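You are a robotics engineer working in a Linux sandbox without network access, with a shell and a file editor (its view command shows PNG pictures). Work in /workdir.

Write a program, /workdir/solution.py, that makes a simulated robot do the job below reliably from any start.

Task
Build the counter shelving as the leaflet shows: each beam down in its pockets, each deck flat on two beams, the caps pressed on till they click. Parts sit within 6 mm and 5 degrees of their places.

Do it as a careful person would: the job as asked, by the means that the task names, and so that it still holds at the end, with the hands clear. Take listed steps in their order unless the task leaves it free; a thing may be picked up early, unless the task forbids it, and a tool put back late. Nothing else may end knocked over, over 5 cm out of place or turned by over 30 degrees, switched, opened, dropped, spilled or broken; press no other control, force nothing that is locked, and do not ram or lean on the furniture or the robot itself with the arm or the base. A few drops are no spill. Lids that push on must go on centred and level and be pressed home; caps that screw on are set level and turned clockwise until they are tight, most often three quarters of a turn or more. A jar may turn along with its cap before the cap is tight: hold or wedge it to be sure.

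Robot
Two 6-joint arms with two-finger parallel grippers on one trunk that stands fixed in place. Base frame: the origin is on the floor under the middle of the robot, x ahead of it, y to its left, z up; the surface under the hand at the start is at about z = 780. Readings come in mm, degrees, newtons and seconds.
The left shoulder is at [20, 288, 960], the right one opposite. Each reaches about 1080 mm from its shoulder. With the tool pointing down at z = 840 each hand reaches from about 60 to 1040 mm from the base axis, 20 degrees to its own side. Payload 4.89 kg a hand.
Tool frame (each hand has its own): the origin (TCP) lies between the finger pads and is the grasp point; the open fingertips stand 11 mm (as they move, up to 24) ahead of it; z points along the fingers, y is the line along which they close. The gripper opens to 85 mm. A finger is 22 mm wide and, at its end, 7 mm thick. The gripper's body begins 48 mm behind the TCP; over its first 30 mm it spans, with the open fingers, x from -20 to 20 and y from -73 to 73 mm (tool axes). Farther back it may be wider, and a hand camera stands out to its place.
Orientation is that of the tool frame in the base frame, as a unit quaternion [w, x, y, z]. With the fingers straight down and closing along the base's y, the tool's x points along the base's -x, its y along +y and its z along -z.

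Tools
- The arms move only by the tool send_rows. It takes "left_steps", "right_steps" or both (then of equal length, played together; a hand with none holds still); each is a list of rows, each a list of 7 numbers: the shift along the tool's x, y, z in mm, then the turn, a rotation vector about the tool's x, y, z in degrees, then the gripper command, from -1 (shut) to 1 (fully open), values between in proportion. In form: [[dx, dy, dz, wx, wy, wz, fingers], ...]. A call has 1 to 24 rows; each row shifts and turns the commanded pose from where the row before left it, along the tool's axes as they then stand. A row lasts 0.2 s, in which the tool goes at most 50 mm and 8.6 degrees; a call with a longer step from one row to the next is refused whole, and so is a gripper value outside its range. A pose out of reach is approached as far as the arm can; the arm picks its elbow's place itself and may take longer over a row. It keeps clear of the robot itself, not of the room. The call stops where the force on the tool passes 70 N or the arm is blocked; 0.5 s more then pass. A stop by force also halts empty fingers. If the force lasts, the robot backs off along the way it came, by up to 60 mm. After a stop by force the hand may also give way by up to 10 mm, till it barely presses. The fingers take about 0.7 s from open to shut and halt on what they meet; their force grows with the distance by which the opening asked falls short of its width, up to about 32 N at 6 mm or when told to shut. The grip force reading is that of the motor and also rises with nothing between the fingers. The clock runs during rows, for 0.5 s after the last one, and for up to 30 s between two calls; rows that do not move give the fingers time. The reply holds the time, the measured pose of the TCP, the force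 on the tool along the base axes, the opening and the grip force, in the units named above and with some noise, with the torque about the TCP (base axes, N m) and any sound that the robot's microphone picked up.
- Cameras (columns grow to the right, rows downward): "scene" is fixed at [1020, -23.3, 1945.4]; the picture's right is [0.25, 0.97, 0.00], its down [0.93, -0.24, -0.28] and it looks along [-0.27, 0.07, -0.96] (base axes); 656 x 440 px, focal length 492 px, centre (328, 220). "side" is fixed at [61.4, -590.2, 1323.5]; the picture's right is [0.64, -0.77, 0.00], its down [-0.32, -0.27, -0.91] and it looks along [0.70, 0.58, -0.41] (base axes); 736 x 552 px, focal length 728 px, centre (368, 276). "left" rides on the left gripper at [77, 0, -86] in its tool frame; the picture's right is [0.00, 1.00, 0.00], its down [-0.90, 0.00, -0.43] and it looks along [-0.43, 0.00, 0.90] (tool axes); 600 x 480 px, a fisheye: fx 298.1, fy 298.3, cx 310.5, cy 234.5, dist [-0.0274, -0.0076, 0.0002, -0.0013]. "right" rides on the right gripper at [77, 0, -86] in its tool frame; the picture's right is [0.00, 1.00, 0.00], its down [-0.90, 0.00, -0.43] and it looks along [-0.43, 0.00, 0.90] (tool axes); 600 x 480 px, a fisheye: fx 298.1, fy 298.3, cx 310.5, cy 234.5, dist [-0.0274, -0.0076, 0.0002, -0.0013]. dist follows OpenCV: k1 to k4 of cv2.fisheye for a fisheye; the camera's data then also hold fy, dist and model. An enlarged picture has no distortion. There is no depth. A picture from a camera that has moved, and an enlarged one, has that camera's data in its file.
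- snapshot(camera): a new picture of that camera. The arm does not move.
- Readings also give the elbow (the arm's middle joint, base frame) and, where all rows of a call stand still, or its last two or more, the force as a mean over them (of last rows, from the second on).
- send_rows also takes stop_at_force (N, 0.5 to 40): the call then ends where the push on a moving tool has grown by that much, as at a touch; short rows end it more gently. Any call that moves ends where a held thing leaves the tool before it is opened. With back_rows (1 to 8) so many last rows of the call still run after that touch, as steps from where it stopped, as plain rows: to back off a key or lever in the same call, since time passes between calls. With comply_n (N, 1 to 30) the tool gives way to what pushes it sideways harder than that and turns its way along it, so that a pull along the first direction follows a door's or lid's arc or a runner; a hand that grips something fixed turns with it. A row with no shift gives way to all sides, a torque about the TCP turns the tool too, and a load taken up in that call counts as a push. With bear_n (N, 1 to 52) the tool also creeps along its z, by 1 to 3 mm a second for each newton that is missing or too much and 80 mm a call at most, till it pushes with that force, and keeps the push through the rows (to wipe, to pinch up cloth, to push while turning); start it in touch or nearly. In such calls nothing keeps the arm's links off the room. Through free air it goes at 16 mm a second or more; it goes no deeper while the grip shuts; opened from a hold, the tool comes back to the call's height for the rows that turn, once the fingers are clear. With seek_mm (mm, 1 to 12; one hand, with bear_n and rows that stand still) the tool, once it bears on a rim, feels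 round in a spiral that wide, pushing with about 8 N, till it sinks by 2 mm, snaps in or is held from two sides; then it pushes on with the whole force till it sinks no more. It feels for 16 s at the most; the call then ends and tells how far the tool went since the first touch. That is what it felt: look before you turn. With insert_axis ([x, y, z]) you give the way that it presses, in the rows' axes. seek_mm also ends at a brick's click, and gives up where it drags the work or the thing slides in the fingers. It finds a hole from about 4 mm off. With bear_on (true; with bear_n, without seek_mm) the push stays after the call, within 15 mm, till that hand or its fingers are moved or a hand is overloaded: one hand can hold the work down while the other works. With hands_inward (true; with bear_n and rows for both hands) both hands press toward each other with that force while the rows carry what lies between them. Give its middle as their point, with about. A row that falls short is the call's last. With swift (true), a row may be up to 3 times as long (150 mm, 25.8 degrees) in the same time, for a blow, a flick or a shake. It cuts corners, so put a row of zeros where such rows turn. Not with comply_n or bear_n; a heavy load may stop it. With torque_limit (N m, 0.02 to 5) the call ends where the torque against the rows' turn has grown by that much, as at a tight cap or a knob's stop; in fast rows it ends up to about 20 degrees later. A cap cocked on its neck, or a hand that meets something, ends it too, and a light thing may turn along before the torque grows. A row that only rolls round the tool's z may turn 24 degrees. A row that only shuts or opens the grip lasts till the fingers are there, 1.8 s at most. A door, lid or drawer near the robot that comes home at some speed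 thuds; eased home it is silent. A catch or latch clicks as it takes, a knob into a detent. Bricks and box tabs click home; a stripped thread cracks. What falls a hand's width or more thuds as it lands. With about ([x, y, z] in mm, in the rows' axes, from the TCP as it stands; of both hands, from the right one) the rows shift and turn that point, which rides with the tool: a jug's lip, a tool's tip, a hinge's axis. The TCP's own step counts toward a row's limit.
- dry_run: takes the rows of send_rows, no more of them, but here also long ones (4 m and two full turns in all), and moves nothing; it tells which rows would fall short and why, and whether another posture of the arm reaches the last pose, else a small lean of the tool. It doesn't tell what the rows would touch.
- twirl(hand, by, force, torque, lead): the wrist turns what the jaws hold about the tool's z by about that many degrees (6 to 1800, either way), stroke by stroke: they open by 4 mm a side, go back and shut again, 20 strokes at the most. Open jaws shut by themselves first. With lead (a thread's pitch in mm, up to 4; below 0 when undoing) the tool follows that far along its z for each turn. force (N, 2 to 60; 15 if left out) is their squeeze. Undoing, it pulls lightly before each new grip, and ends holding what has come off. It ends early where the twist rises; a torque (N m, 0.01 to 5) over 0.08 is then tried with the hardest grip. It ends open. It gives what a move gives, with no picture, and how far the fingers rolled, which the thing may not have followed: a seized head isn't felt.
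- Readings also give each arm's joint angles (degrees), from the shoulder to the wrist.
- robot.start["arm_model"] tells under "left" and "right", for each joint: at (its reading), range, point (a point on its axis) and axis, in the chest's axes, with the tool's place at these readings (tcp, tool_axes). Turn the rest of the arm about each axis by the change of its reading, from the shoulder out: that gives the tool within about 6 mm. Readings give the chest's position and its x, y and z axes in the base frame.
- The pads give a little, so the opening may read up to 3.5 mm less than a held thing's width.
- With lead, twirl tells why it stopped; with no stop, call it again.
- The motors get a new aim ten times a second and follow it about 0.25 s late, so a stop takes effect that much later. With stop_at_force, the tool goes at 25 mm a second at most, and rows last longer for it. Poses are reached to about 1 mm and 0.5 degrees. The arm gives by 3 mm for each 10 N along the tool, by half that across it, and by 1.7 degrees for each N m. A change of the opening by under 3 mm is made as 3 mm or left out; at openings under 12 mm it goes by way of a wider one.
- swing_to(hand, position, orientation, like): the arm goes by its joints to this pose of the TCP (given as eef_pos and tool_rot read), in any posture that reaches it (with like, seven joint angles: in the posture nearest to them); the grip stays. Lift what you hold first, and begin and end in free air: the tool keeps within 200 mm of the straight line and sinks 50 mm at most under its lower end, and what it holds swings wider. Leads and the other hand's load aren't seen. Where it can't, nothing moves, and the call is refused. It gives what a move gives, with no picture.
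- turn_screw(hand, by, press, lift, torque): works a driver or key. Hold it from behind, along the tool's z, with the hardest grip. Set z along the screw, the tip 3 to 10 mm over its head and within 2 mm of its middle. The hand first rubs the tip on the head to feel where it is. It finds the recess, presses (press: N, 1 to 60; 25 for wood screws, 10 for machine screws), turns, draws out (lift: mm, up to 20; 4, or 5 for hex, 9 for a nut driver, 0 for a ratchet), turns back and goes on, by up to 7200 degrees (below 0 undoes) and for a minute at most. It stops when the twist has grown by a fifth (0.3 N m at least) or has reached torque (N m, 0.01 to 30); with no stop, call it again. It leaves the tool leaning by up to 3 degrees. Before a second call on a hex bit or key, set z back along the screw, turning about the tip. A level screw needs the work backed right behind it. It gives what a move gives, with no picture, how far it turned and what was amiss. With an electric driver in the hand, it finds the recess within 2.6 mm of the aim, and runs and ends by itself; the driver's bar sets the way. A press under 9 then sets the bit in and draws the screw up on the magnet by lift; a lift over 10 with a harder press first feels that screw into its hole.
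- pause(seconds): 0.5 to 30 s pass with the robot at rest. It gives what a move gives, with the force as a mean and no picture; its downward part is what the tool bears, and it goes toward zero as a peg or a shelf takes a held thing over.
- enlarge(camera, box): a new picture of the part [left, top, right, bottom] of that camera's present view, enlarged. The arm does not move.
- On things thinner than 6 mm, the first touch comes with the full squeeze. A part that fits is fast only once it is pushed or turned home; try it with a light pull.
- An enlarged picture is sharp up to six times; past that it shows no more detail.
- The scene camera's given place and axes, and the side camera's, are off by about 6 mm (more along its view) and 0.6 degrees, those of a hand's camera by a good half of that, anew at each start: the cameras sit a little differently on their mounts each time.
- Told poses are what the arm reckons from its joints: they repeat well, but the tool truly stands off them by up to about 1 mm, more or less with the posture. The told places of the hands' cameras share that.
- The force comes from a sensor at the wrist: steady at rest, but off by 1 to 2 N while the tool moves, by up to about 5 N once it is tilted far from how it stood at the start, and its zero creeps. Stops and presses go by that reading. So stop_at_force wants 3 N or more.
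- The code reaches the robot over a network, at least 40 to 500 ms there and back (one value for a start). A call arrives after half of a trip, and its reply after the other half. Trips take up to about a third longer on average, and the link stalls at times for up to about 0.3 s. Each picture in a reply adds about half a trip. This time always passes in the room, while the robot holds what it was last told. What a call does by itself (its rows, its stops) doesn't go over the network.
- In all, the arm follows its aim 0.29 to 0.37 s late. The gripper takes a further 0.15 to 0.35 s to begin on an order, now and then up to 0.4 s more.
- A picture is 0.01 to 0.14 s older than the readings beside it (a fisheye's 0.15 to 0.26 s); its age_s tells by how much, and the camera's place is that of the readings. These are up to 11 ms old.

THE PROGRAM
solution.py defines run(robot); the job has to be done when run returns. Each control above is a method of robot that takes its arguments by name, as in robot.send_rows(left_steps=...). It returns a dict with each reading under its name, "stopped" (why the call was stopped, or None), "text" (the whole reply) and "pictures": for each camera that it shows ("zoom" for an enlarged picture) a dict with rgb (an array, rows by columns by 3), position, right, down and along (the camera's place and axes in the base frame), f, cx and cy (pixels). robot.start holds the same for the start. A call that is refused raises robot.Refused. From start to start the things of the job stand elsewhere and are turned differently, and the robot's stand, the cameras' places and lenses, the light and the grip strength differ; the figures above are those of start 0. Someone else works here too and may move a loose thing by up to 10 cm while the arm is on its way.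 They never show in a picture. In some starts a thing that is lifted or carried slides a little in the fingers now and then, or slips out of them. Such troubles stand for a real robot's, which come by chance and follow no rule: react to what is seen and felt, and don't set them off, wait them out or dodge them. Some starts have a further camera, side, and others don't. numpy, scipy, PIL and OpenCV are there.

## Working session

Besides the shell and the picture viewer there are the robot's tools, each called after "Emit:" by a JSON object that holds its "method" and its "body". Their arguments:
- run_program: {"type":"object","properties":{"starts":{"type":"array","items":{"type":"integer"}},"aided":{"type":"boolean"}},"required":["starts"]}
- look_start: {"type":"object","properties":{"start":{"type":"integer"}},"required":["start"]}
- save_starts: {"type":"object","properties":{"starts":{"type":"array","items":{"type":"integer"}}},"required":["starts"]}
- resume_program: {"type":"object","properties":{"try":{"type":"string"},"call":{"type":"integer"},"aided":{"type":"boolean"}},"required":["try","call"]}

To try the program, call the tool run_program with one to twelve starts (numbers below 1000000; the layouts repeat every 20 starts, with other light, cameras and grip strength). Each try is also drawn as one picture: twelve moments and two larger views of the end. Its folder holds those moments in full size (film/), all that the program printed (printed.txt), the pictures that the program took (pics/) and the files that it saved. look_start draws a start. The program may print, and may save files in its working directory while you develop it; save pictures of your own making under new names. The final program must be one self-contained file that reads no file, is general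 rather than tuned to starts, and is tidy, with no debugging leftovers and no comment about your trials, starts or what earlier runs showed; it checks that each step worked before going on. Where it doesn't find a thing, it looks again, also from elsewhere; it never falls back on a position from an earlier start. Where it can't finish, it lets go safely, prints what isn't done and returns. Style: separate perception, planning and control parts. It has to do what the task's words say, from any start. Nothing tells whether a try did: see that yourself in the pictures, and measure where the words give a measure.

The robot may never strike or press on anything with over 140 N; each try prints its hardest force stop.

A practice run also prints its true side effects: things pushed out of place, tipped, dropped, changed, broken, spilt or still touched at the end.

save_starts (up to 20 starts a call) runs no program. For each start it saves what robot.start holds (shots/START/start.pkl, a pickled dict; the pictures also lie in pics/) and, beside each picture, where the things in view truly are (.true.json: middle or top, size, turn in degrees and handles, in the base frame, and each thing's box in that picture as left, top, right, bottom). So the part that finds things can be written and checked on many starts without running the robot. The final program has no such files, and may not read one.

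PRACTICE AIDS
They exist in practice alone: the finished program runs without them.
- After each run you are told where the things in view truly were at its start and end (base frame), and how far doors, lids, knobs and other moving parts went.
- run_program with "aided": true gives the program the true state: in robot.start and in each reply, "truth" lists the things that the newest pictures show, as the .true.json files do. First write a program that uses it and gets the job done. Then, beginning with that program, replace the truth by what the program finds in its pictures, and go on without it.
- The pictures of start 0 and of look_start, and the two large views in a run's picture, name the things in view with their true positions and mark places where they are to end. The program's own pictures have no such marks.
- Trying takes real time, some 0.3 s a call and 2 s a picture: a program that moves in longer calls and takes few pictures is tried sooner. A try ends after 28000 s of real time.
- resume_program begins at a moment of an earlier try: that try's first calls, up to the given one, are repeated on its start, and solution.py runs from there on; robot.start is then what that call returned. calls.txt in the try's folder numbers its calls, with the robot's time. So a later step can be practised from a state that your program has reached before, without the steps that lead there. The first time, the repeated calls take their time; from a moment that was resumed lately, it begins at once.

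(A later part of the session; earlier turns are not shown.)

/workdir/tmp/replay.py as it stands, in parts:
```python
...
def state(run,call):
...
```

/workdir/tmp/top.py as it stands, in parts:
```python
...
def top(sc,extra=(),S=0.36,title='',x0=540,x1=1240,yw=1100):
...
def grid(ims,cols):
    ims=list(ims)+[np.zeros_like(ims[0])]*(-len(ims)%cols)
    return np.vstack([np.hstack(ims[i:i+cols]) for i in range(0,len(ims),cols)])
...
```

View /workdir/tmp/m.png

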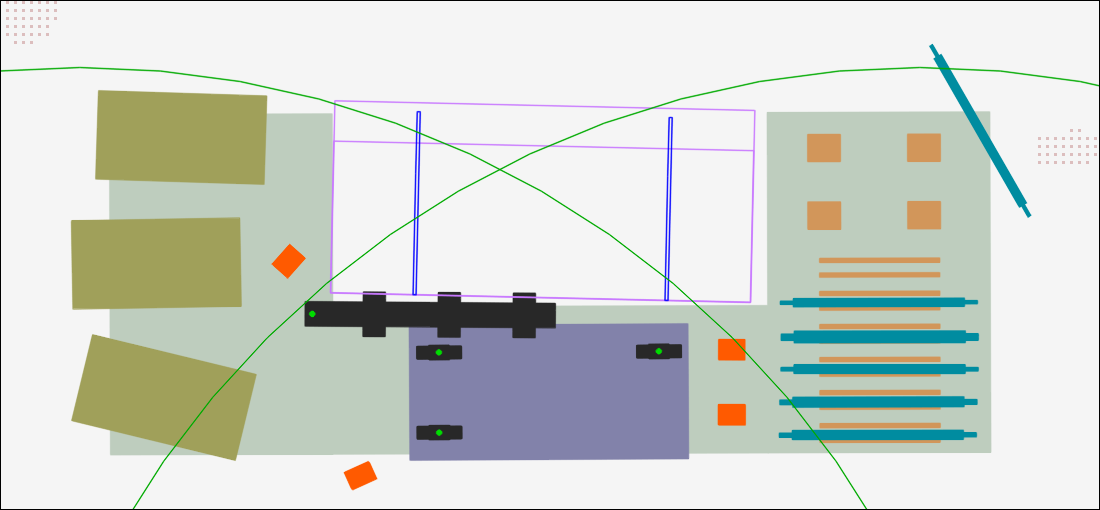

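```bash
cd /workdir; sed -n 72,305p runs/059_start237/log.txt | grep -vE "^c[0-9]+ p[0-9]+ t[0-9]+ (  post|shelving|load|align|descend|stand|CHECK|approach|shut|lifted|watched)" | cut -c1-210 | sed 's/^c\([0-9]*\) p\([0-9]*\) t[0-9]* /c\1 p\2 /' | head -150
```

```text
c148 p53 inspect post [979.1 -20.8 788.8] [0.81 0.79 0.77 0.53 0.40] [[1.53 0.04] [1.57 0.02] [1.56 0.05] [76.5 0.36] [74.4 0.33]]
c148 p53 MOVE Drag post [977.7 -21.3 789.1 74.3 63.0 61.2] right 91.1 [1029.0 -74.1 789.1 62.8 80.2 78.1] True [879.9 -16.5 822.7]
c152 p54 glance 0.77 96.1 [0.34 -0.28 -0.91] 0.08
c155 p54 touch True [-0.15 -0.43 -2.56] [-0.30 -0.10 0.80]
c156 p54   drag 0 [-0.25 -0.33 -2.86] [-2.20 0.30 6.80]
c157 p54   drag 1 [7.15 -13.0 -2.56] [-2.20 0.80 6.10]
c158 p54   drag 2 [14.6 -25.2 -2.86] [-1.90 2.60 8.20]
c159 p54   drag 3 [21.6 -37.3 -2.96] [-2.40 5.30 8.50]
c160 p54   drag 4 [30.2 -52.8 -2.56] [0.80 0.60 7.90]
c161 p54   drag 5 [37.3 -65.3 -3.96] [-1.90 0.80 4.60]
c162 p54   drag 6 [44.4 -77.8 -6.76] [-0.60 3.00 2.50]
c173 p58 inspect post [1029.0 -74.1 789.1] [0.11 0.11 -0.03 -0.03 -0.12 0.00] [[0.44 0.60] [2.73 1.83] [19.2 102.1] [40.4 137.8] [71.1 5.42] [77.8 2.91]]
c173 p58   wider 0.77 [1011.7 -58.0 788.0]
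c173 p58 stirred [999.6 71.0]
c181 p61 MOVE Drag post [1012.2 -58.0 787.4 69.9 69.6 68.9] right 91.0 [1019.3 -32.3 787.4 67.5 73.3 72.5] False [1040.4 -99.3 808.6]
c188 p62 glance 0.74 69.3 [0.12 0.22 0.01] 0.24
c191 p62 push [7.23 45.3 0.27] [7.81 45.0 0.00] [0.60 -2.80 2.00]
c201 p66 inspect post [1019.3 -32.3 787.4] [0.27 0.64 0.85 -0.03 0.45 0.45] [[0.50 1.20] [4.52 3.77] [6.30 3.77] [19.3 135.3] [81.4 3.78] [68.8 3.76]]
c201 p66 stirred [999.6 71.0]
c209 p69 MOVE Drag post [1013.2 -31.0 787.4 69.7 70.4 70.0] right 91.0 [1024.2 -59.3 787.4 61.6 81.7 81.1] True [896.1 -36.7 822.6]
c215 p70 glance 0.88 148.0 [-0.40 -0.06 -0.10] 0.31
c218 p70 touch True [-0.42 -0.57 0.16] [-0.10 0.10 1.30]
c219 p70   drag 0 [-0.42 -0.67 -0.54] [-1.20 0.60 6.60]
c220 p70   drag 1 [3.68 -14.5 -0.64] [-0.50 2.70 6.80]
c221 p70   drag 2 [6.98 -26.8 -0.64] [-0.50 4.10 7.10]
c222 p70   drag 3 [11.5 -43.9 -4.84] [-0.40 -0.50 1.00]
c233 p74 inspect post [1024.2 -59.3 787.4] [0.08 0.08 -0.03 -0.03 0.07 -0.01] [[0.32 0.29] [4.37 1.73] [34.6 175.4] [46.4 168.5] [78.5 13.2] [75.2 3.89]]
c233 p74   wider 0.76 [1023.1 -58.5 788.4]
c233 p74 stirred [999.6 71.0]
c242 p77 MOVE Drag post [1022.8 -58.2 787.5 69.9 69.6 68.3] right 91.0 [1022.1 -31.4 787.5 67.5 73.1 71.8] False [1048.6 -101.4 808.8]
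c248 p78 glance 0.88 138.6 [0.60 -0.05 -0.08] 0.26
c251 p78 push [0.21 38.1 0.23] [0.08 38.0 0.00] [0.90 -2.70 3.60]
c262 p82 inspect post [1022.1 -31.4 787.5] [0.34 0.83 0.82 -0.03 0.45 0.45] [[2.53 1.51] [5.10 4.64] [5.11 4.64] [18.3 96.5] [78.5 4.63] [72.4 4.69]]
c262 p82 gone post [999.6 71.0 788.0] 0.26
c262 p82 stirred [999.6 71.0]
c270 p85 found post [[[1007.1 81.9 787.1] 0.76]]
c270 p85 MOVE Drag post [1019.8 -35.5 787.4 65.7 76.3 75.6] right 90.9 [1026.7 -64.3 787.4 56.7 87.5 86.6] True [913.1 -49.9 823.0]
c277 p86 glance 0.78 115.6 [-0.23 -0.30 -0.05] 0.21
c280 p86 touch True [-0.34 0.55 0.13] [-0.10 -0.90 1.30]
c281 p86   drag 0 [-0.44 0.55 -0.37] [-2.10 -0.50 6.40]
c282 p86   drag 1 [3.66 -12.9 0.03] [-1.10 2.10 8.20]
c283 p86   drag 2 [7.66 -28.9 -4.67] [0.20 -0.40 -0.20]
c284 p86   drag 3 [11.4 -43.1 -7.47] [0.30 -0.20 0.20]
c294 p90 inspect post [1023.2 -49.9 787.4] [0.18 0.17 -0.03 -0.03 0.06 0.06] [[0.63 1.65] [1.35 7.11] [2.88 97.6] [36.7 171.0] [75.9 8.13] [76.3 8.25]]
c294 p90   wider 0.72 [1023.2 -47.1 788.8]
c294 p90 stirred [1007.1 81.9]
c302 p93 MOVE Drag post [1024.3 -46.5 787.3 -72.8 65.5 -66.0] right 91.1 [1008.9 -23.2 787.3 -74.5 62.6 -63.1] False [1055.5 -84.3 808.5]
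c309 p94 glance 0.76 66.8 [-0.38 -0.14 -0.26] 0.36
c312 p94    reply [the right forearm leant on something, up to 15 N] [the right forearm leant on something, up to 15 N]
c312 p94 push [-15.0 36.3 1.71] [-16.1 37.9 0.00] [1.70 -2.80 1.40]
c313 p94    reply [the right forearm leant on something, up to 11 N] [the right forearm leant on something, up to 11 N]
c322 p98 inspect post [1009.6 -24.3 787.3] [0.17 0.19 0.25 0.02 -0.07 0.43] [[1.08 0.74] [4.98 1.57] [6.47 171.3] [38.4 175.1] [72.9 2.07] [82.3 6.02]]
c322 p98   wider 0.72 [1015.1 -14.8 788.0]
c322 p98 stirred [1007.4 81.7]
c330 p101 MOVE Drag post [1015.7 -14.7 787.6 69.4 71.6 72.0] right 90.9 [1027.6 -58.0 787.6 56.4 88.6 88.4] True [907.0 -26.1 823.0]
c336 p102 glance 0.85 135.6 [0.28 0.01 0.17] 0.14
c339 p102 touch True [-0.35 -0.09 -0.32] [0.20 -0.40 1.80]
c340 p102   drag 0 [-0.35 -0.19 -0.82] [-1.50 0.00 6.60]
c341 p102   drag 1 [4.35 -13.7 -0.82] [-1.10 2.70 7.00]
c342 p102   drag 2 [8.75 -28.3 -1.12] [1.30 2.60 9.00]
c343 p102   drag 3 [12.0 -41.6 -0.62] [-0.90 5.00 9.50]
c344 p102   drag 4 [15.5 -57.9 -4.82] [-0.10 0.70 0.40]
c345 p102   drag 5 [19.5 -72.8 -7.22] [0.40 1.00 0.40]
c356 p106 inspect post [1027.6 -58.0 787.6] [0.07 0.06 -0.03 0.02 -0.02 -0.03] [[1.37 0.39] [3.71 1.36] [31.2 170.3] [57.5 157.4] [74.1 3.00] [76.4 5.80]]
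c356 p106   wider 0.71 [1027.9 -49.7 788.2]
c356 p106 stirred [1006.8 81.7]
c364 p109 HOOK PICK [-57.5 -0.00 67.9 170.2 0.00 -58.6]
c370 p111 inspect beam [572.2 -140.2 791.9] [0.82 0.80 0.79] [[2.84 9.57] [2.85 9.58] [2.84 9.58]]
c370 p111 MOVE Pick beam [573.1 -142.9 791.6 -0.44 -0.42 87.9] right 23.6 [87.1 0.00 18.1 170.2 0.00 -58.6]
c373 p112 glance 0.81 49.4 [0.20 -0.14 -0.48] 0.55
c379 p113 MOVE Drag post [1027.9 -49.2 787.3 -72.0 67.1 -66.6] right 0.00 [994.8 -18.8 787.3 -79.2 53.6 -53.4] False [1108.8 -173.6 925.8]
c385 p114 glance 0.76 22.0 [-0.11 0.30 0.21] 0.24
c388 p114 push [-37.9 67.7 0.58] [-37.7 68.9 0.00] [1.50 -2.20 1.50]
c399 p118 inspect post [995.2 -19.2 787.3] [0.78 0.77 0.75 0.31 0.56 0.40] [[2.73 1.60] [2.82 1.74] [2.82 1.74] [31.7 24.5] [74.3 1.57] [75.8 1.89]]
c400 p119 MOVE Drag post [995.3 -16.8 788.5 -78.1 55.4 -53.5] right 0.00 [1000.4 -36.5 788.5 -80.6 49.8 -48.0] False [771.0 -89.2 883.4]
c404 p120 glance 0.44 27.5 [-0.23 0.43 -0.13] 0.34
c407 p120 push [8.96 -33.0 -0.37] [9.13 -32.7 0.00] [0.10 0.70 0.30]
c420 p124 inspect post [1000.4 -36.5 788.5] [0.10 0.09 0.20 -0.03 0.03 -0.06] [[1.06 0.77] [2.36 5.45] [29.2 124.5] [37.6 95.8] [75.3 6.60] [75.5 0.34]]
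c420 p124   wider 0.67 [1009.4 -50.7 791.8]
c421 p125 MOVE Drag post [1009.4 -50.7 791.8 65.3 80.7 79.4] right 0.00 [979.8 -30.4 791.8 60.1 87.3 85.6] False [954.2 -142.2 882.1]
c425 p126 glance 0.68 70.2 [-0.11 0.05 -0.37] 0.86
c428 p126 push [-32.6 35.0 -0.43] [-32.8 35.7 0.00] [0.20 0.20 -0.40]
c440 p130 inspect post [980.2 -30.6 791.8] [0.08 0.06 -0.03 -0.03 -0.04 -0.07] [[0.82 0.55] [0.40 3.30] [22.8 144.5] [35.9 128.0] [72.0 10.7] [76.4 3.18]]
c440 p130   wider 0.64 [1009.2 -50.3 791.3]
c441 p131 MOVE Drag post [1009.2 -50.3 791.3 63.3 81.8 77.9] right 0.00 [989.4 -24.6 791.3 57.0 89.2 85.0] False [1089.9 -179.6 928.2]
c448 p132 push [-24.9 46.5 -0.01] [-24.5 46.7 0.00] [1.40 -2.60 1.40]
c460 p136 inspect post [989.4 -24.6 791.3] [0.13 0.21 -0.03 -0.03 -0.12 0.12] [[0.14 0.37] [4.30 14.1] [14.4 132.0] [35.4 176.8] [74.9 24.6] [76.4 16.2]]
c460 p136   wider 0.60 [1003.0 -33.0 791.5]
c461 p137 STAGE [920.0 -280.2 791.0 -0.00 -0.00 -150.0]
c465 p138 put down 7.05
c467 p138 stirred [1006.6 81.6]
c475 p141 MOVE Pick post [1002.9 -33.4 791.6 -82.2 49.5 -47.8] right 53.9 [-0.00 -20.5 -26.3 -37.5 37.5 84.2]
c481 p142 glance 0.65 96.1 [-0.02 0.42 -0.26] 0.35
c487 p143 STAGE [740.0 -370.2 787.0 -52.4 90.7 -90.7]
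c492 p144 put down -0.16
c494 p144 stirred [1007.2 83.8]
c508 p149 inspect post [740.1 -370.5 787.0] [0.86 0.84 0.83 0.45 0.52] [[0.55 0.58] [0.56 0.63] [0.55 0.62] [75.8 0.64] [75.3 0.79]]
c508 p149 MOVE Pick post [739.6 -370.8 787.0 -52.7 90.7 -90.5] right 7.35 [0.00 -21.4 -3.68 -80.2 -80.2 -61.5]
c512 p150 glance 0.84 143.4 [-0.58 0.33 -0.46] 0.07
c517 p151 INSERT front left post 0.00
c533 p158 SEATED front left post 0.79 197.1 [0.24 -0.03 0.41 0.07 0.01 0.03]
c540 p160 inspect post [1008.1 86.5 789.6] [0.41 -0.01 -0.03 -0.12 -0.12] [[1.21 1.36] [1.98 4.22] [9.62 4.64] [75.0 5.44] [77.0 6.46]]
c540 p160   wider 0.42 [1135.0 116.1 849.4]
c540 p160 HOOK PICK [-57.5 -0.00 67.9 170.2 0.00 -58.6]
c544 p162 inspect beam [920.4 -280.2 798.3] [0.81 0.79 0.78] [[1.85 2.90] [1.85 2.91] [1.85 2.91]]
c544 p162 MOVE Pick beam [921.2 -278.6 798.6 0.14 -1.30 -149.7] right 14.3 [87.1 0.00 18.1 170.2 0.00 -58.6]
c547 p163 glance 0.85 48.4 [0.18 -0.41 -0.48] 0.13
c552 p164 MOVE Drag post [1135.0 116.1 849.4 -9.74 -126.0 -122.8] right 0.00 [1040.4 -54.0 849.4 -14.1 -127.4 -124.7] False [1075.5 -50.2 960.6]
c556 p165 glance 0.12 4.47 [0.06 -0.32 -0.39] 0.25
c557 p165 TROUBLE a post has moved
c558 p166 MOVE Drag post [1135.0 116.1 849.4 -9.74 -126.0 -122.8] right 0.00 [1073.2 104.0 849.4 39.6 111.1 112.0] False [1076.9 -140.5 933.9]
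c562 p167 glance 0.37 14.3 [-1.76 -0.14 -1.87] 0.25
c563 p167 TROUBLE a post has moved
c564 p168 MOVE Drag post [1135.0 116.1 849.4 -9.74 -126.0 -122.8] right 0.00 [1081.8 107.0 849.4 36.5 113.7 114.1] False [1020.4 -43.1 959.9]
c570 p169 glance 0.31 39.3 [0.40 0.49 0.85] 0.33
c571 p169 TROUBLE a post has moved
c572 p170 MOVE Drag post [1135.0 116.1 849.4 -9.74 -126.0 -122.8] right 0.00 [1073.2 104.0 849.4 39.6 111.1 112.0] False [1088.7 -130.4 959.9]
c581 p171 push [-126.9 -0.56 -0.55] [-128.0 0.28 0.00] [1.70 -1.00 -0.60]
c587 p173 inspect post [1073.8 104.1 849.4] [0.14 0.13 0.28 -0.03 -0.01 0.27] [[0.86 0.34] [2.95 2.61] [39.7 135.3] [89.0 150.2] [77.9 4.13] [76.1 6.66]]
c587 p173   wider 0.72 [1008.0 87.8 788.5]
c588 p174 STAGE [920.0 -280.2 791.0 -0.00 -0.00 -150.0]
c592 p175 put down 6.63
c594 p175 stirred [1135.0 116.1]
c604 p178 MOVE Drag post [1008.8 87.9 788.4 56.3 -84.8 -86.8] right 0.00 [970.6 24.1 788.4 58.4 -82.3 -84.2] True [988.1 64.0 818.4]
c611 p179 glance 0.81 75.9 [-1.04 -0.36 -0.68] 0.44
c614 p179 touch True [0.17 -0.09 -1.60] [0.00 -0.60 1.30]
c615 p179   drag 0 [-0.13 -0.49 -2.80] [-1.20 -1.30 5.40]
c616 p179   drag 1 [-7.83 -12.6 -2.80] [1.30 1.80 6.30]
c617 p179   drag 2 [-15.3 -26.6 -3.10] [1.50 0.80 5.80]
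c618 p179   drag 3 [-22.6 -38.3 -3.40] [0.90 2.30 8.10]
c619 p179   drag 4 [-29.8 -52.1 -3.30] [1.00 1.70 6.40]
c633 p183 inspect post [970.6 24.1 788.4] [0.11 -0.01 -0.03 -0.03 -0.12 0.15] [[0.92 0.43] [3.19 5.51] [40.2 179.3] [66.4 177.5] [74.1 6.13] [78.7 7.87]]
c633 p183   wider 0.71 [971.1 36.2 789.6]
c633 p183 MOVE Drag post [971.1 36.2 789.6 -72.7 -61.7 64.3] right 92.1 [1001.0 36.0 789.6 -72.9 -61.3 63.9] True [948.4 33.2 819.4]
c637 p184 glance 0.87 85.7 [-0.02 0.36 -0.61] 0.20
c640 p184 touch True [-0.10 0.04 -2.61] [-0.30 -0.10 0.60]
c641 p184   drag 0 [-0.10 -0.06 -2.81] [-0.50 0.20 6.30]
c642 p184   drag 1 [14.6 0.44 -3.11] [-3.20 0.30 6.00]
c655 p188 inspect post [1001.0 36.0 789.6] [0.84 0.82 0.81 0.81 0.40 0.63] [[1.85 0.67] [2.09 0.66] [2.07 179.9] [2.09 0.66] [75.4 0.61] [75.1 0.69]]
c655 p188 MOVE Drag post [1001.2 36.7 787.9 -72.9 -61.8 64.5] right 92.0 [1024.0 71.5 787.9 -75.3 -57.2 59.8] False [958.5 -3.54 810.3]
c659 p189 glance 0.80 116.2 [0.40 0.21 -0.08] 0.06
c662 p189 push [24.1 47.1 0.54] [23.6 46.9 0.00] [1.80 -1.70 4.00]
c673 p193 inspect post [1024.0 71.5 787.9] [0.24 0.53 0.77 0.12 0.48 0.49] [[0.50 0.53] [4.54 4.92] [4.78 7.01] [40.9 168.4] [70.7 6.93] [79.6 7.04]]
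c673 p193 MOVE Drag post [1019.3 71.2 788.6 -78.0 -52.1 54.4] right 0.00 [1011.9 98.1 788.6 -79.4 -49.1 51.4] True [983.8 53.4 819.7]
c679 p194 glance 0.84 99.5 [0.16 0.43 -0.70] 0.08
c682 p194 touch True [0.17 -0.06 -2.11] [-0.60 -0.50 0.30]
c683 p194   drag 0 [-0.03 -0.56 -3.01] [-2.20 -1.20 4.80]
c684 p194   drag 1 [-3.43 14.5 -2.91] [-0.20 -1.00 7.00]
c696 p198 inspect post [1011.9 98.1 788.6] [0.76 0.75 -0.03 0.30 0.47 0.56] [[1.81 3.92] [1.97 4.24] [11.6 17.5] [25.0 21.7] [74.5 4.41] [75.4 4.20]]
c696 p198 MOVE Drag post [1012.3 99.8 789.2 -77.6 -52.6 53.6] left 0.00 [1011.3 204.6 789.2 -78.5 -50.6 51.6] True [1005.3 139.6 814.9]
```

```bash
cd /workdir/tmp; export OMP_NUM_THREADS=1; cat > x3.py <<'E'
from replay import *
from top import top,grid
run='059_start237'
ims=[]
for c in (36,140,173,201,233,262,322,356,467,533,540,594,633,696,723,824,851,877,921,940,976):
    sc,cams=state(run,c); im=top(sc,S=.6,x0=700,x1=1240,yw=800,title=str(c))[0]; ims.append(im)
cv2.imwrite('m.png',grid(ims,4))
E
python3 x3.py
```

```text
(no output)
```

View /workdir/tmp/m.png

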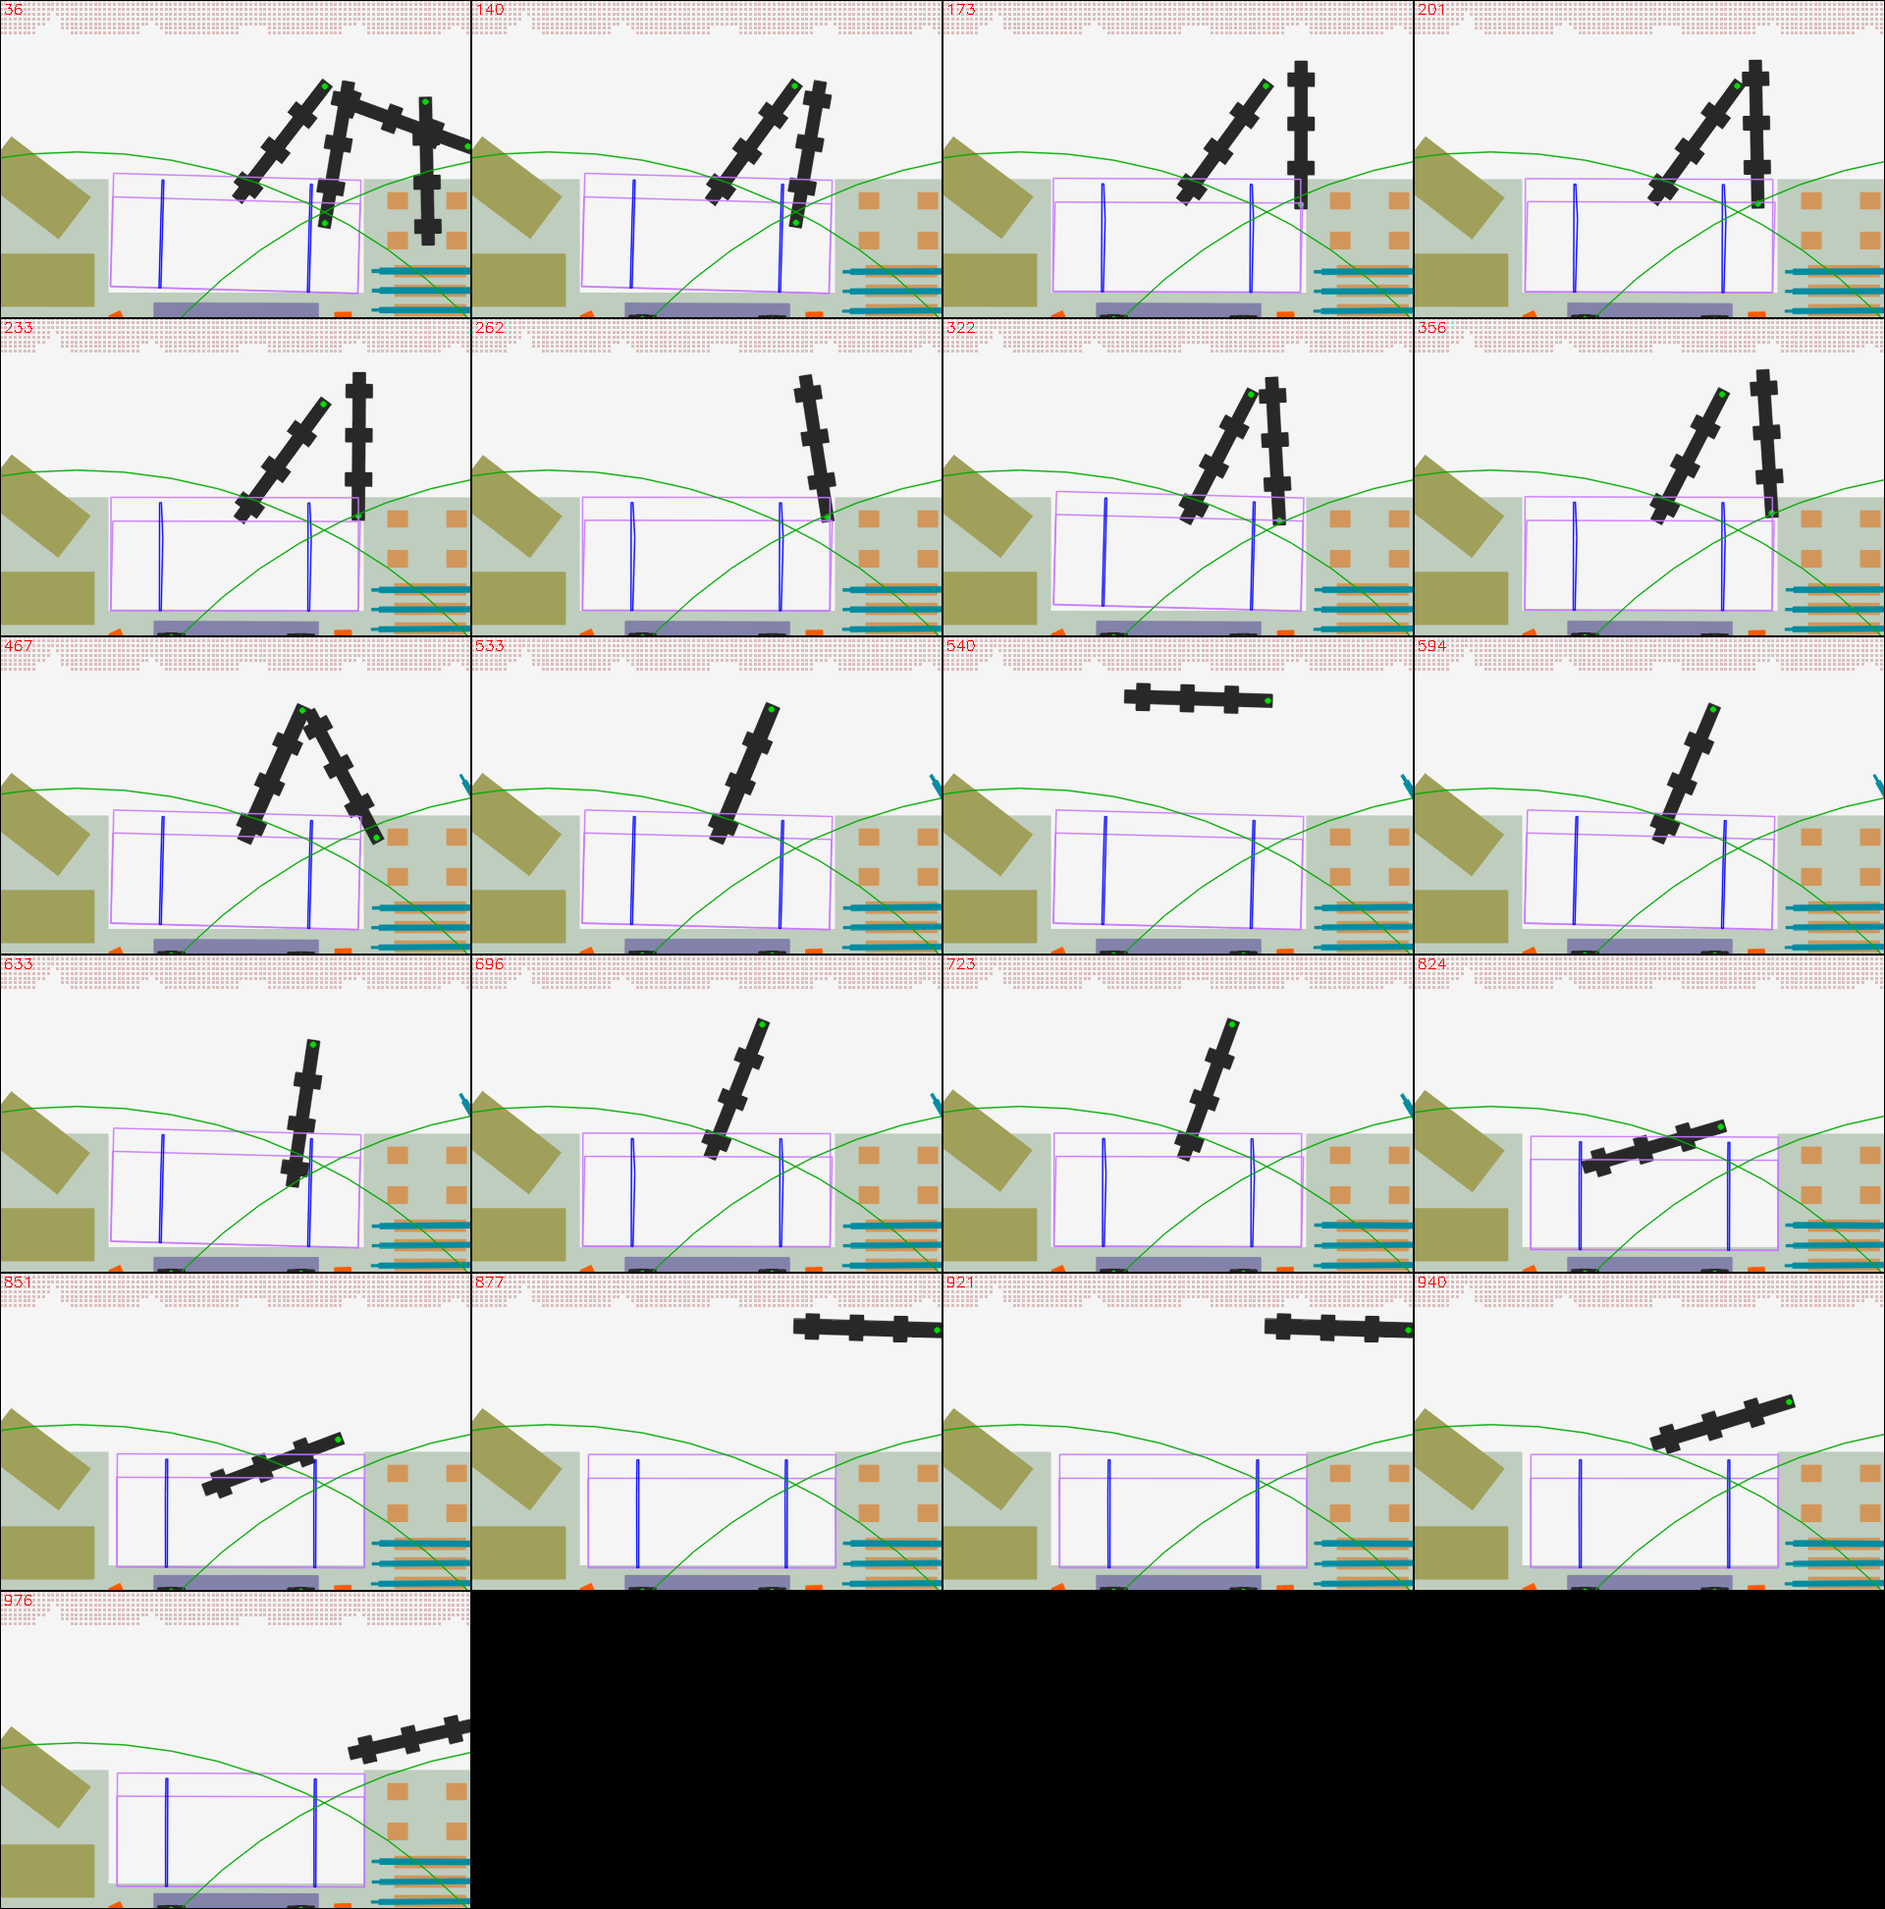

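```bash
cd /workdir; grep -E " stand " runs/059_start237/log.txt | cut -c1-150; grep -E "leant|leaned" runs/0{4,5}*/log.txt | cut -c1-150; grep -h "reply" runs/05[169]*/log.txt | sed 's/^c[0-9]* p[0-9]* t[0-9]* *//; s/[0-9.]\+/N/g' | cut -c1-110 | sort | uniq -c | sort -rn | head -20; sed -n 1,155p src/g_paths.py
```

```text
c169 p56 t396 stand 0.72 147.3 [745.3 153.2 787.2 0.70 0.30 -0.21] [-3.41 -0.07 2.00]
c197 p64 t473 stand 0.71 116.7 [744.9 151.7 786.0 0.85 0.59 -0.18] [-3.82 -1.51 0.75]
c229 p72 t558 stand 0.71 143.9 [744.3 152.6 786.9 0.70 0.30 -0.11] [-4.43 -0.64 1.71]
c258 p80 t636 stand 0.74 120.6 [744.6 152.0 786.2 0.87 0.57 -0.08] [-4.13 -1.25 0.95]
c290 p88 t716 stand 0.65 112.8 [744.2 150.0 779.2 -0.33 1.13 0.07] [-4.56 -3.19 -5.99]
c318 p96 t795 stand 0.94 146.2 [749.3 152.2 783.3 0.01 0.55 -1.52] [0.51 -0.99 -1.93]
c352 p104 t884 stand 0.74 138.5 [745.1 152.3 786.2 0.68 0.37 -0.16] [-3.66 -0.89 1.03]
c394 p116 t1017 stand 0.94 185.0 [748.8 153.0 783.2 -0.02 0.58 -1.53] [0.08 -0.27 -1.96]
c415 p122 t1064 stand 0.90 154.2 [749.2 153.0 783.7 -0.07 0.48 -1.62] [0.43 -0.27 -1.56]
c435 p128 t1110 stand 0.92 159.7 [749.1 153.2 783.1 -0.10 0.48 -1.53] [0.39 -0.04 -2.12]
c455 p134 t1156 stand 0.93 181.1 [748.6 152.6 783.0 -0.07 0.61 -1.50] [-0.18 -0.62 -2.18]
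c626 p181 t1639 stand 0.93 186.2 [748.6 152.7 783.9 -0.12 0.50 -1.52] [-0.13 -0.51 -1.28]
c649 p186 t1708 stand 0.92 179.6 [749.0 153.1 783.8 -0.01 0.49 -1.49] [0.27 -0.19 -1.43]
c668 p191 t1758 stand 0.62 116.2 [745.7 151.9 785.2 0.66 0.75 -0.30] [-3.07 -1.38 -0.04]
c691 p196 t1843 stand 0.70 112.9 [745.2 151.6 786.0 0.72 0.45 -0.13] [-3.51 -1.68 0.78]
c750 p211 t2063 stand 0.88 33.4 [740.6 141.9 782.9 -0.01 0.50 -0.00] [-8.20 -11.4 -2.32]
c770 p217 t2115 stand 0.88 36.9 [740.5 141.9 783.0 -0.08 0.48 -0.07] [-8.22 -11.3 -2.20]
c790 p223 t2163 stand 0.87 34.6 [740.4 141.9 783.1 -0.07 0.51 -0.06] [-8.37 -11.4 -2.11]
c810 p229 t2226 stand 0.93 59.7 [739.5 142.3 783.7 -0.14 0.55 -0.21] [-9.26 -11.0 -1.54]
c847 p236 t2308 stand 0.91 73.0 [740.7 142.2 783.9 -0.17 0.42 -0.19] [-8.10 -11.0 -1.31]
c872 p241 t2364 stand 0.80 85.2 [740.0 141.9 784.1 -0.17 0.30 -0.06] [-8.73 -11.3 -1.15]
c972 p269 t2632 stand 0.92 74.3 [738.9 142.0 783.7 -0.13 0.53 -0.19] [-9.87 -11.2 -1.47]
runs/041_start127/log.txt:c210 p70 t528    reply [the right forearm leant on something, up to 20 N] [the right forearm leant on something, up to 20 N]
runs/041_start127/log.txt:c212 p71 t537    reply [the right forearm leant on something, up to 20 N] [the right forearm leant on something, up to 20 N]
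runs/045_start178/log.txt:c216 p80 t584    reply [the left forearm leant on something, up to 6 N] [the left forearm leant on something, up to 6 N]
runs/046_start197/log.txt:c454 p131 t1322    reply [the right forearm leant on something, up to 63 N hardest press of base, trunk or arm so far: 63 N]
runs/046_start197/log.txt:c455 p131 t1323    reply [the right forearm leant on something, up to 63 N hardest press of base, trunk or arm so far: 63 N]
runs/046_start197/log.txt:c456 p131 t1325    reply [the right forearm leant on something, up to 8 N hardest press of base, trunk or arm so far: 63 N] 
runs/056_start236/log.txt:c329 p100 t852    reply [the right forearm leant on something, up to 17 N] [the right forearm leant on something, up to 17 N
runs/056_start236/log.txt:c330 p100 t854    reply [the right forearm leant on something, up to 11 N] [the right forearm leant on something, up to 11 N
runs/056_start236/log.txt:c332 p100 t859    reply [the right forearm leant on something, up to 19 N] [the right forearm leant on something, up to 19 N
runs/059_start237/log.txt:c312 p94 t784    reply [the right forearm leant on something, up to 15 N] [the right forearm leant on something, up to 15 N]
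runs/059_start237/log.txt:c313 p94 t786    reply [the right forearm leant on something, up to 11 N] [the right forearm leant on something, up to 11 N]
runs/059_start237/log.txt:c705 p199 t1910    reply [the left forearm leant on something, up to 37 N hardest press of base, trunk or arm so far: 37 N] 
runs/059_start237/log.txt:c706 p199 t1912    reply [the left forearm leant on something, up to 37 N hardest press of base, trunk or arm so far: 37 N] 
runs/059_start256/log.txt:c227 p70 t527    reply [the right wrist leant on something, up to 10 N] [the right wrist leant on something, up to 10 N]
    618 reply [hardest press of base, trunk or arm so far: N N] [hardest press of base, trunk or arm so far]
     52 reply [heard: snap] [heard]
     38 reply [stops so far: N, the hardest at N N] [stops so far]
     37 reply [stops so far: N, the hardest at N N stopped in row N (right hand): the force on the tool passed its lim
      9 reply [stopped in row N (right hand): the held thing left the tool; the commanded pose is now the measured one
      5 reply [the right forearm leant on something, up to N N] [the right forearm leant on something, up to N N]
      4 reply [heard: thud stopped in row N (right hand): the held thing left the tool; the commanded pose is now the 
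      4 reply [heard: snap hardest press of base, trunk or arm so far: N N] [heard hardest press of base, trunk or arm
      2 reply [the left forearm leant on something, up to N N hardest press of base, trunk or arm so far: N N] [the le
      2 reply [stopped in row N (left hand): the held thing left the tool; the commanded pose is now the measured one]
      2 reply [hardest press of base, trunk or arm so far: N N stopped in row N (left hand): the held thing left the t
      1 reply [the right wrist leant on something, up to N N] [the right wrist leant on something, up to N N]
      1 reply [heard: thud] [heard]
      1 reply [heard: thud, thud] [heard]
      1 reply [heard: thud stopped in row N (left hand): the held thing left the tool; the commanded pose is now the m


# ---------------------------------------------------------------- planning: free space and paths

# The robot holds an arm back well before its elbow comes near the other arm.
LIMB_BERTH = (0, 0, 0, 40)


def strung(a, b, radius, count):
    return np.column_stack([np.linspace(a, b, count), np.full(count, radius)])


def link_spheres(joints):
    """Spheres round the upper arm and forearm, and round the wrist."""
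    base, elbow, wrist, flange, n, k = joints
    limbs = [strung(base + 138 * n, elbow + 138 * n, 58, 8), strung(elbow, elbow + 138 * n, 60, 3),
             strung(elbow + 7 * n, wrist + 7 * n, 44, 9)]
    hub = flange - 100 * k
    return np.vstack(limbs), np.vstack([strung(wrist - 14 * n, hub, 43, 5), strung(hub - 12 * k, flange + 8 * k, 42, 4)])


class Space:
    """The room that one arm has among things and the other arm, with a load in its hand or without."""

    def __init__(self, kinematics, solids, other_arm, opening, load=None):
        self.kinematics, self.solids, self.other_arm = kinematics, solids, other_arm
        self.posture, self.hand = kinematics.posture, hand_spheres(max(round(opening), 0))
        self.load = None if load is None else load.spheres()

    def hand_room(self, T, enough=30.0):
        return self.solids.clearance(moved(T, self.hand), enough)

    def load_room(self, T, enough=30.0):
        return enough if self.load is None else self.solids.clearance(moved(T, self.load), enough)

    def arm_room(self, q, enough=30.0):
        """Clearance of the links from things, and of the whole arm from the robot."""
        T, joints = self.kinematics.chain(q)
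        limbs, wrist = link_spheres(joints)
        room = min(self.solids.clearance(limbs[8:], enough + 5), self.solids.clearance(wrist, enough + 5)) - 5
        front = moved(T, self.hand[::3] if self.load is None else np.vstack([self.hand[::3], self.load[::3]]))
        room = min(room, sphere_gap(front, limbs) - 5)
        return min(room, sphere_gap(np.vstack([front, limbs + LIMB_BERTH, wrist]), self.other_arm) - 8)

    def room(self, q, enough=30.0):
        T = self.kinematics.forward(q)
        return min(self.hand_room(T, enough), self.load_room(T, enough), self.arm_room(q, enough))

    def line(self, A, B, step=8.0):
        """Postures along a straight move of the tool, or None if the arm can't follow it."""
        distance, angle = gap(A, B)
        postures = []
        for t in np.linspace(0, 1, 2 + int(max(distance, 4 * angle) / step)):
            q = self.posture(blend(A, B, t))
            if q is None or postures and np.abs(q - postures[-1]).max() > 25:
                return None
            postures.append(q)
        return postures

    def exit(self, T, need=14.0):
        """The pose to which a short straight move leads from a tight place into the most room, up to need."""
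        q = self.posture(T)
        best, most = T, need if q is None else self.room(q)
        least = min(most, 2.0) - 1
        back, home = -T[:3, 2], unit((self.kinematics.base * self.kinematics.flip - T[:3, 3]) * (1, 1, 0))
        for way in (back, Z, unit(back + Z), unit(back * (1, 1, 0) + 0.2 * Z), unit(home + Z), home, Y, -Y):
            for far in np.arange(6, 150, 6.0) if most < need else ():
                q = self.posture(shifted(T, far * way))
                room = least - 1 if q is None else self.room(q)
                if room > most + 1:
                    best, most = shifted(T, far * way), room
                if room < least or most >= need:
                    break
        return best

    def free(self, a, b, need):
        """Whether the joints can go straight from a to b; steps as far as the clearance allows."""
        length = max(sweep(a, b), 1e-6)
        done = 0.0
        while done < length:
            room = self.room(a + (b - a) * done / length, 60.0)
            if room < need:
                return False
            done += max(room - need / 2, 5.0) * 1.3
        return True

    def path(self, start, goal, need=12.0):
        """Postures that lead from start to goal, or None."""
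        need = max(min(need, self.room(start) - 1, self.room(goal) - 1), -1.0)
        if self.free(start, goal, need):
            return [start, goal]
        for height in (60, 130, 220):
            points = [start, self.raised(start, height), self.raised(goal, height), goal]
            if all(self.free(a, b, need) for a, b in zip(points, points[1:])):
                return self.shortened(points, need)
        points = self.explore(start, goal, need)
        return points and self.shortened(points, need)

    def raised(self, q, height):
        T = self.kinematics.forward(q)
        inward = unit((self.kinematics.base * self.kinematics.flip - T[:3, 3]) * (1, 1, 0))
        options = (self.posture(shifted(T, height * Z + back * inward)) for back in (0, 40, 100, 180))
        return next((p for p in options if p is not None and p[2] > 20), q)

    def explore(self, start, goal, need, rounds=700):
        """Grows a tree from each end until they meet."""
        trees, rng = [([start], [-1]), ([goal], [-1])], np.random.default_rng(0)
        low = np.maximum(np.minimum(start, goal) - (30, 35, 35, 50, 45, 60), self.kinematics.LOW)
        high = np.minimum(np.maximum(start, goal) + (30, 15, 45, 50, 45, 60), self.kinematics.HIGH)
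        low[4] = max(low[4], 16)

        def grow(tree, target, reach):
            nodes, parents = tree
            nearest = int(np.argmin(sweep(np.array(nodes), target)))
            q = nodes[nearest] + (target - nodes[nearest]) * min(1, reach / max(sweep(nodes[nearest], target), 1e-6))
            if self.room(q) < need or not self.free(nodes[nearest], q, need):
                return False
            nodes.append(q)
            parents.append(nearest)
            return True

        def branch(tree):
            chain, i = [], len(tree[0]) - 1
            while i >= 0:
                chain.append(tree[0][i])
                i = tree[1][i]
            return chain

        for turn in range(rounds):
            one, other = trees[turn % 2], trees[1 - turn % 2]
            if grow(one, rng.uniform(low, high), rng.choice((40, 150))) and grow(other, one[0][-1], 1e6):
                return branch(trees[0])[::-1] + branch(trees[1])[1:]
        return None

    def shortened(self, points, need):
        for _ in range(2):
            points = [p for a, b in zip(points, points[1:]) for p in (a, (a + b) / 2)] + points[-1:]
            kept, i = [points[0]], 0
            while i < len(points) - 1:
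                i = next(j for j in range(len(points) - 1, i, -1) if j == i + 1 or self.free(points[i], points[j], need))
                kept.append(points[i])
            points = kept[::-1]
        return points


def sweep(a, b):
    """About how far (mm) the hand and its load move between two postures."""
    d = np.radians(b - a)
    pitch = d[..., 1] + d[..., 2] - d[..., 3]
    return np.sqrt((850 * d[..., 0]) ** 2 + (430 * d[..., 1]) ** 2 + (400 * (d[..., 1] + d[..., 2])) ** 2
                   + (330 * pitch) ** 2 + (300 * d[..., 4]) ** 2 + (160 * d[..., 5]) ** 2)


def sphere_gap(a, b):
    return float((spatial.distance.cdist(a[:, :3], b[:, :3]) - a[:, 3:] - b[:, 3]).min())
```

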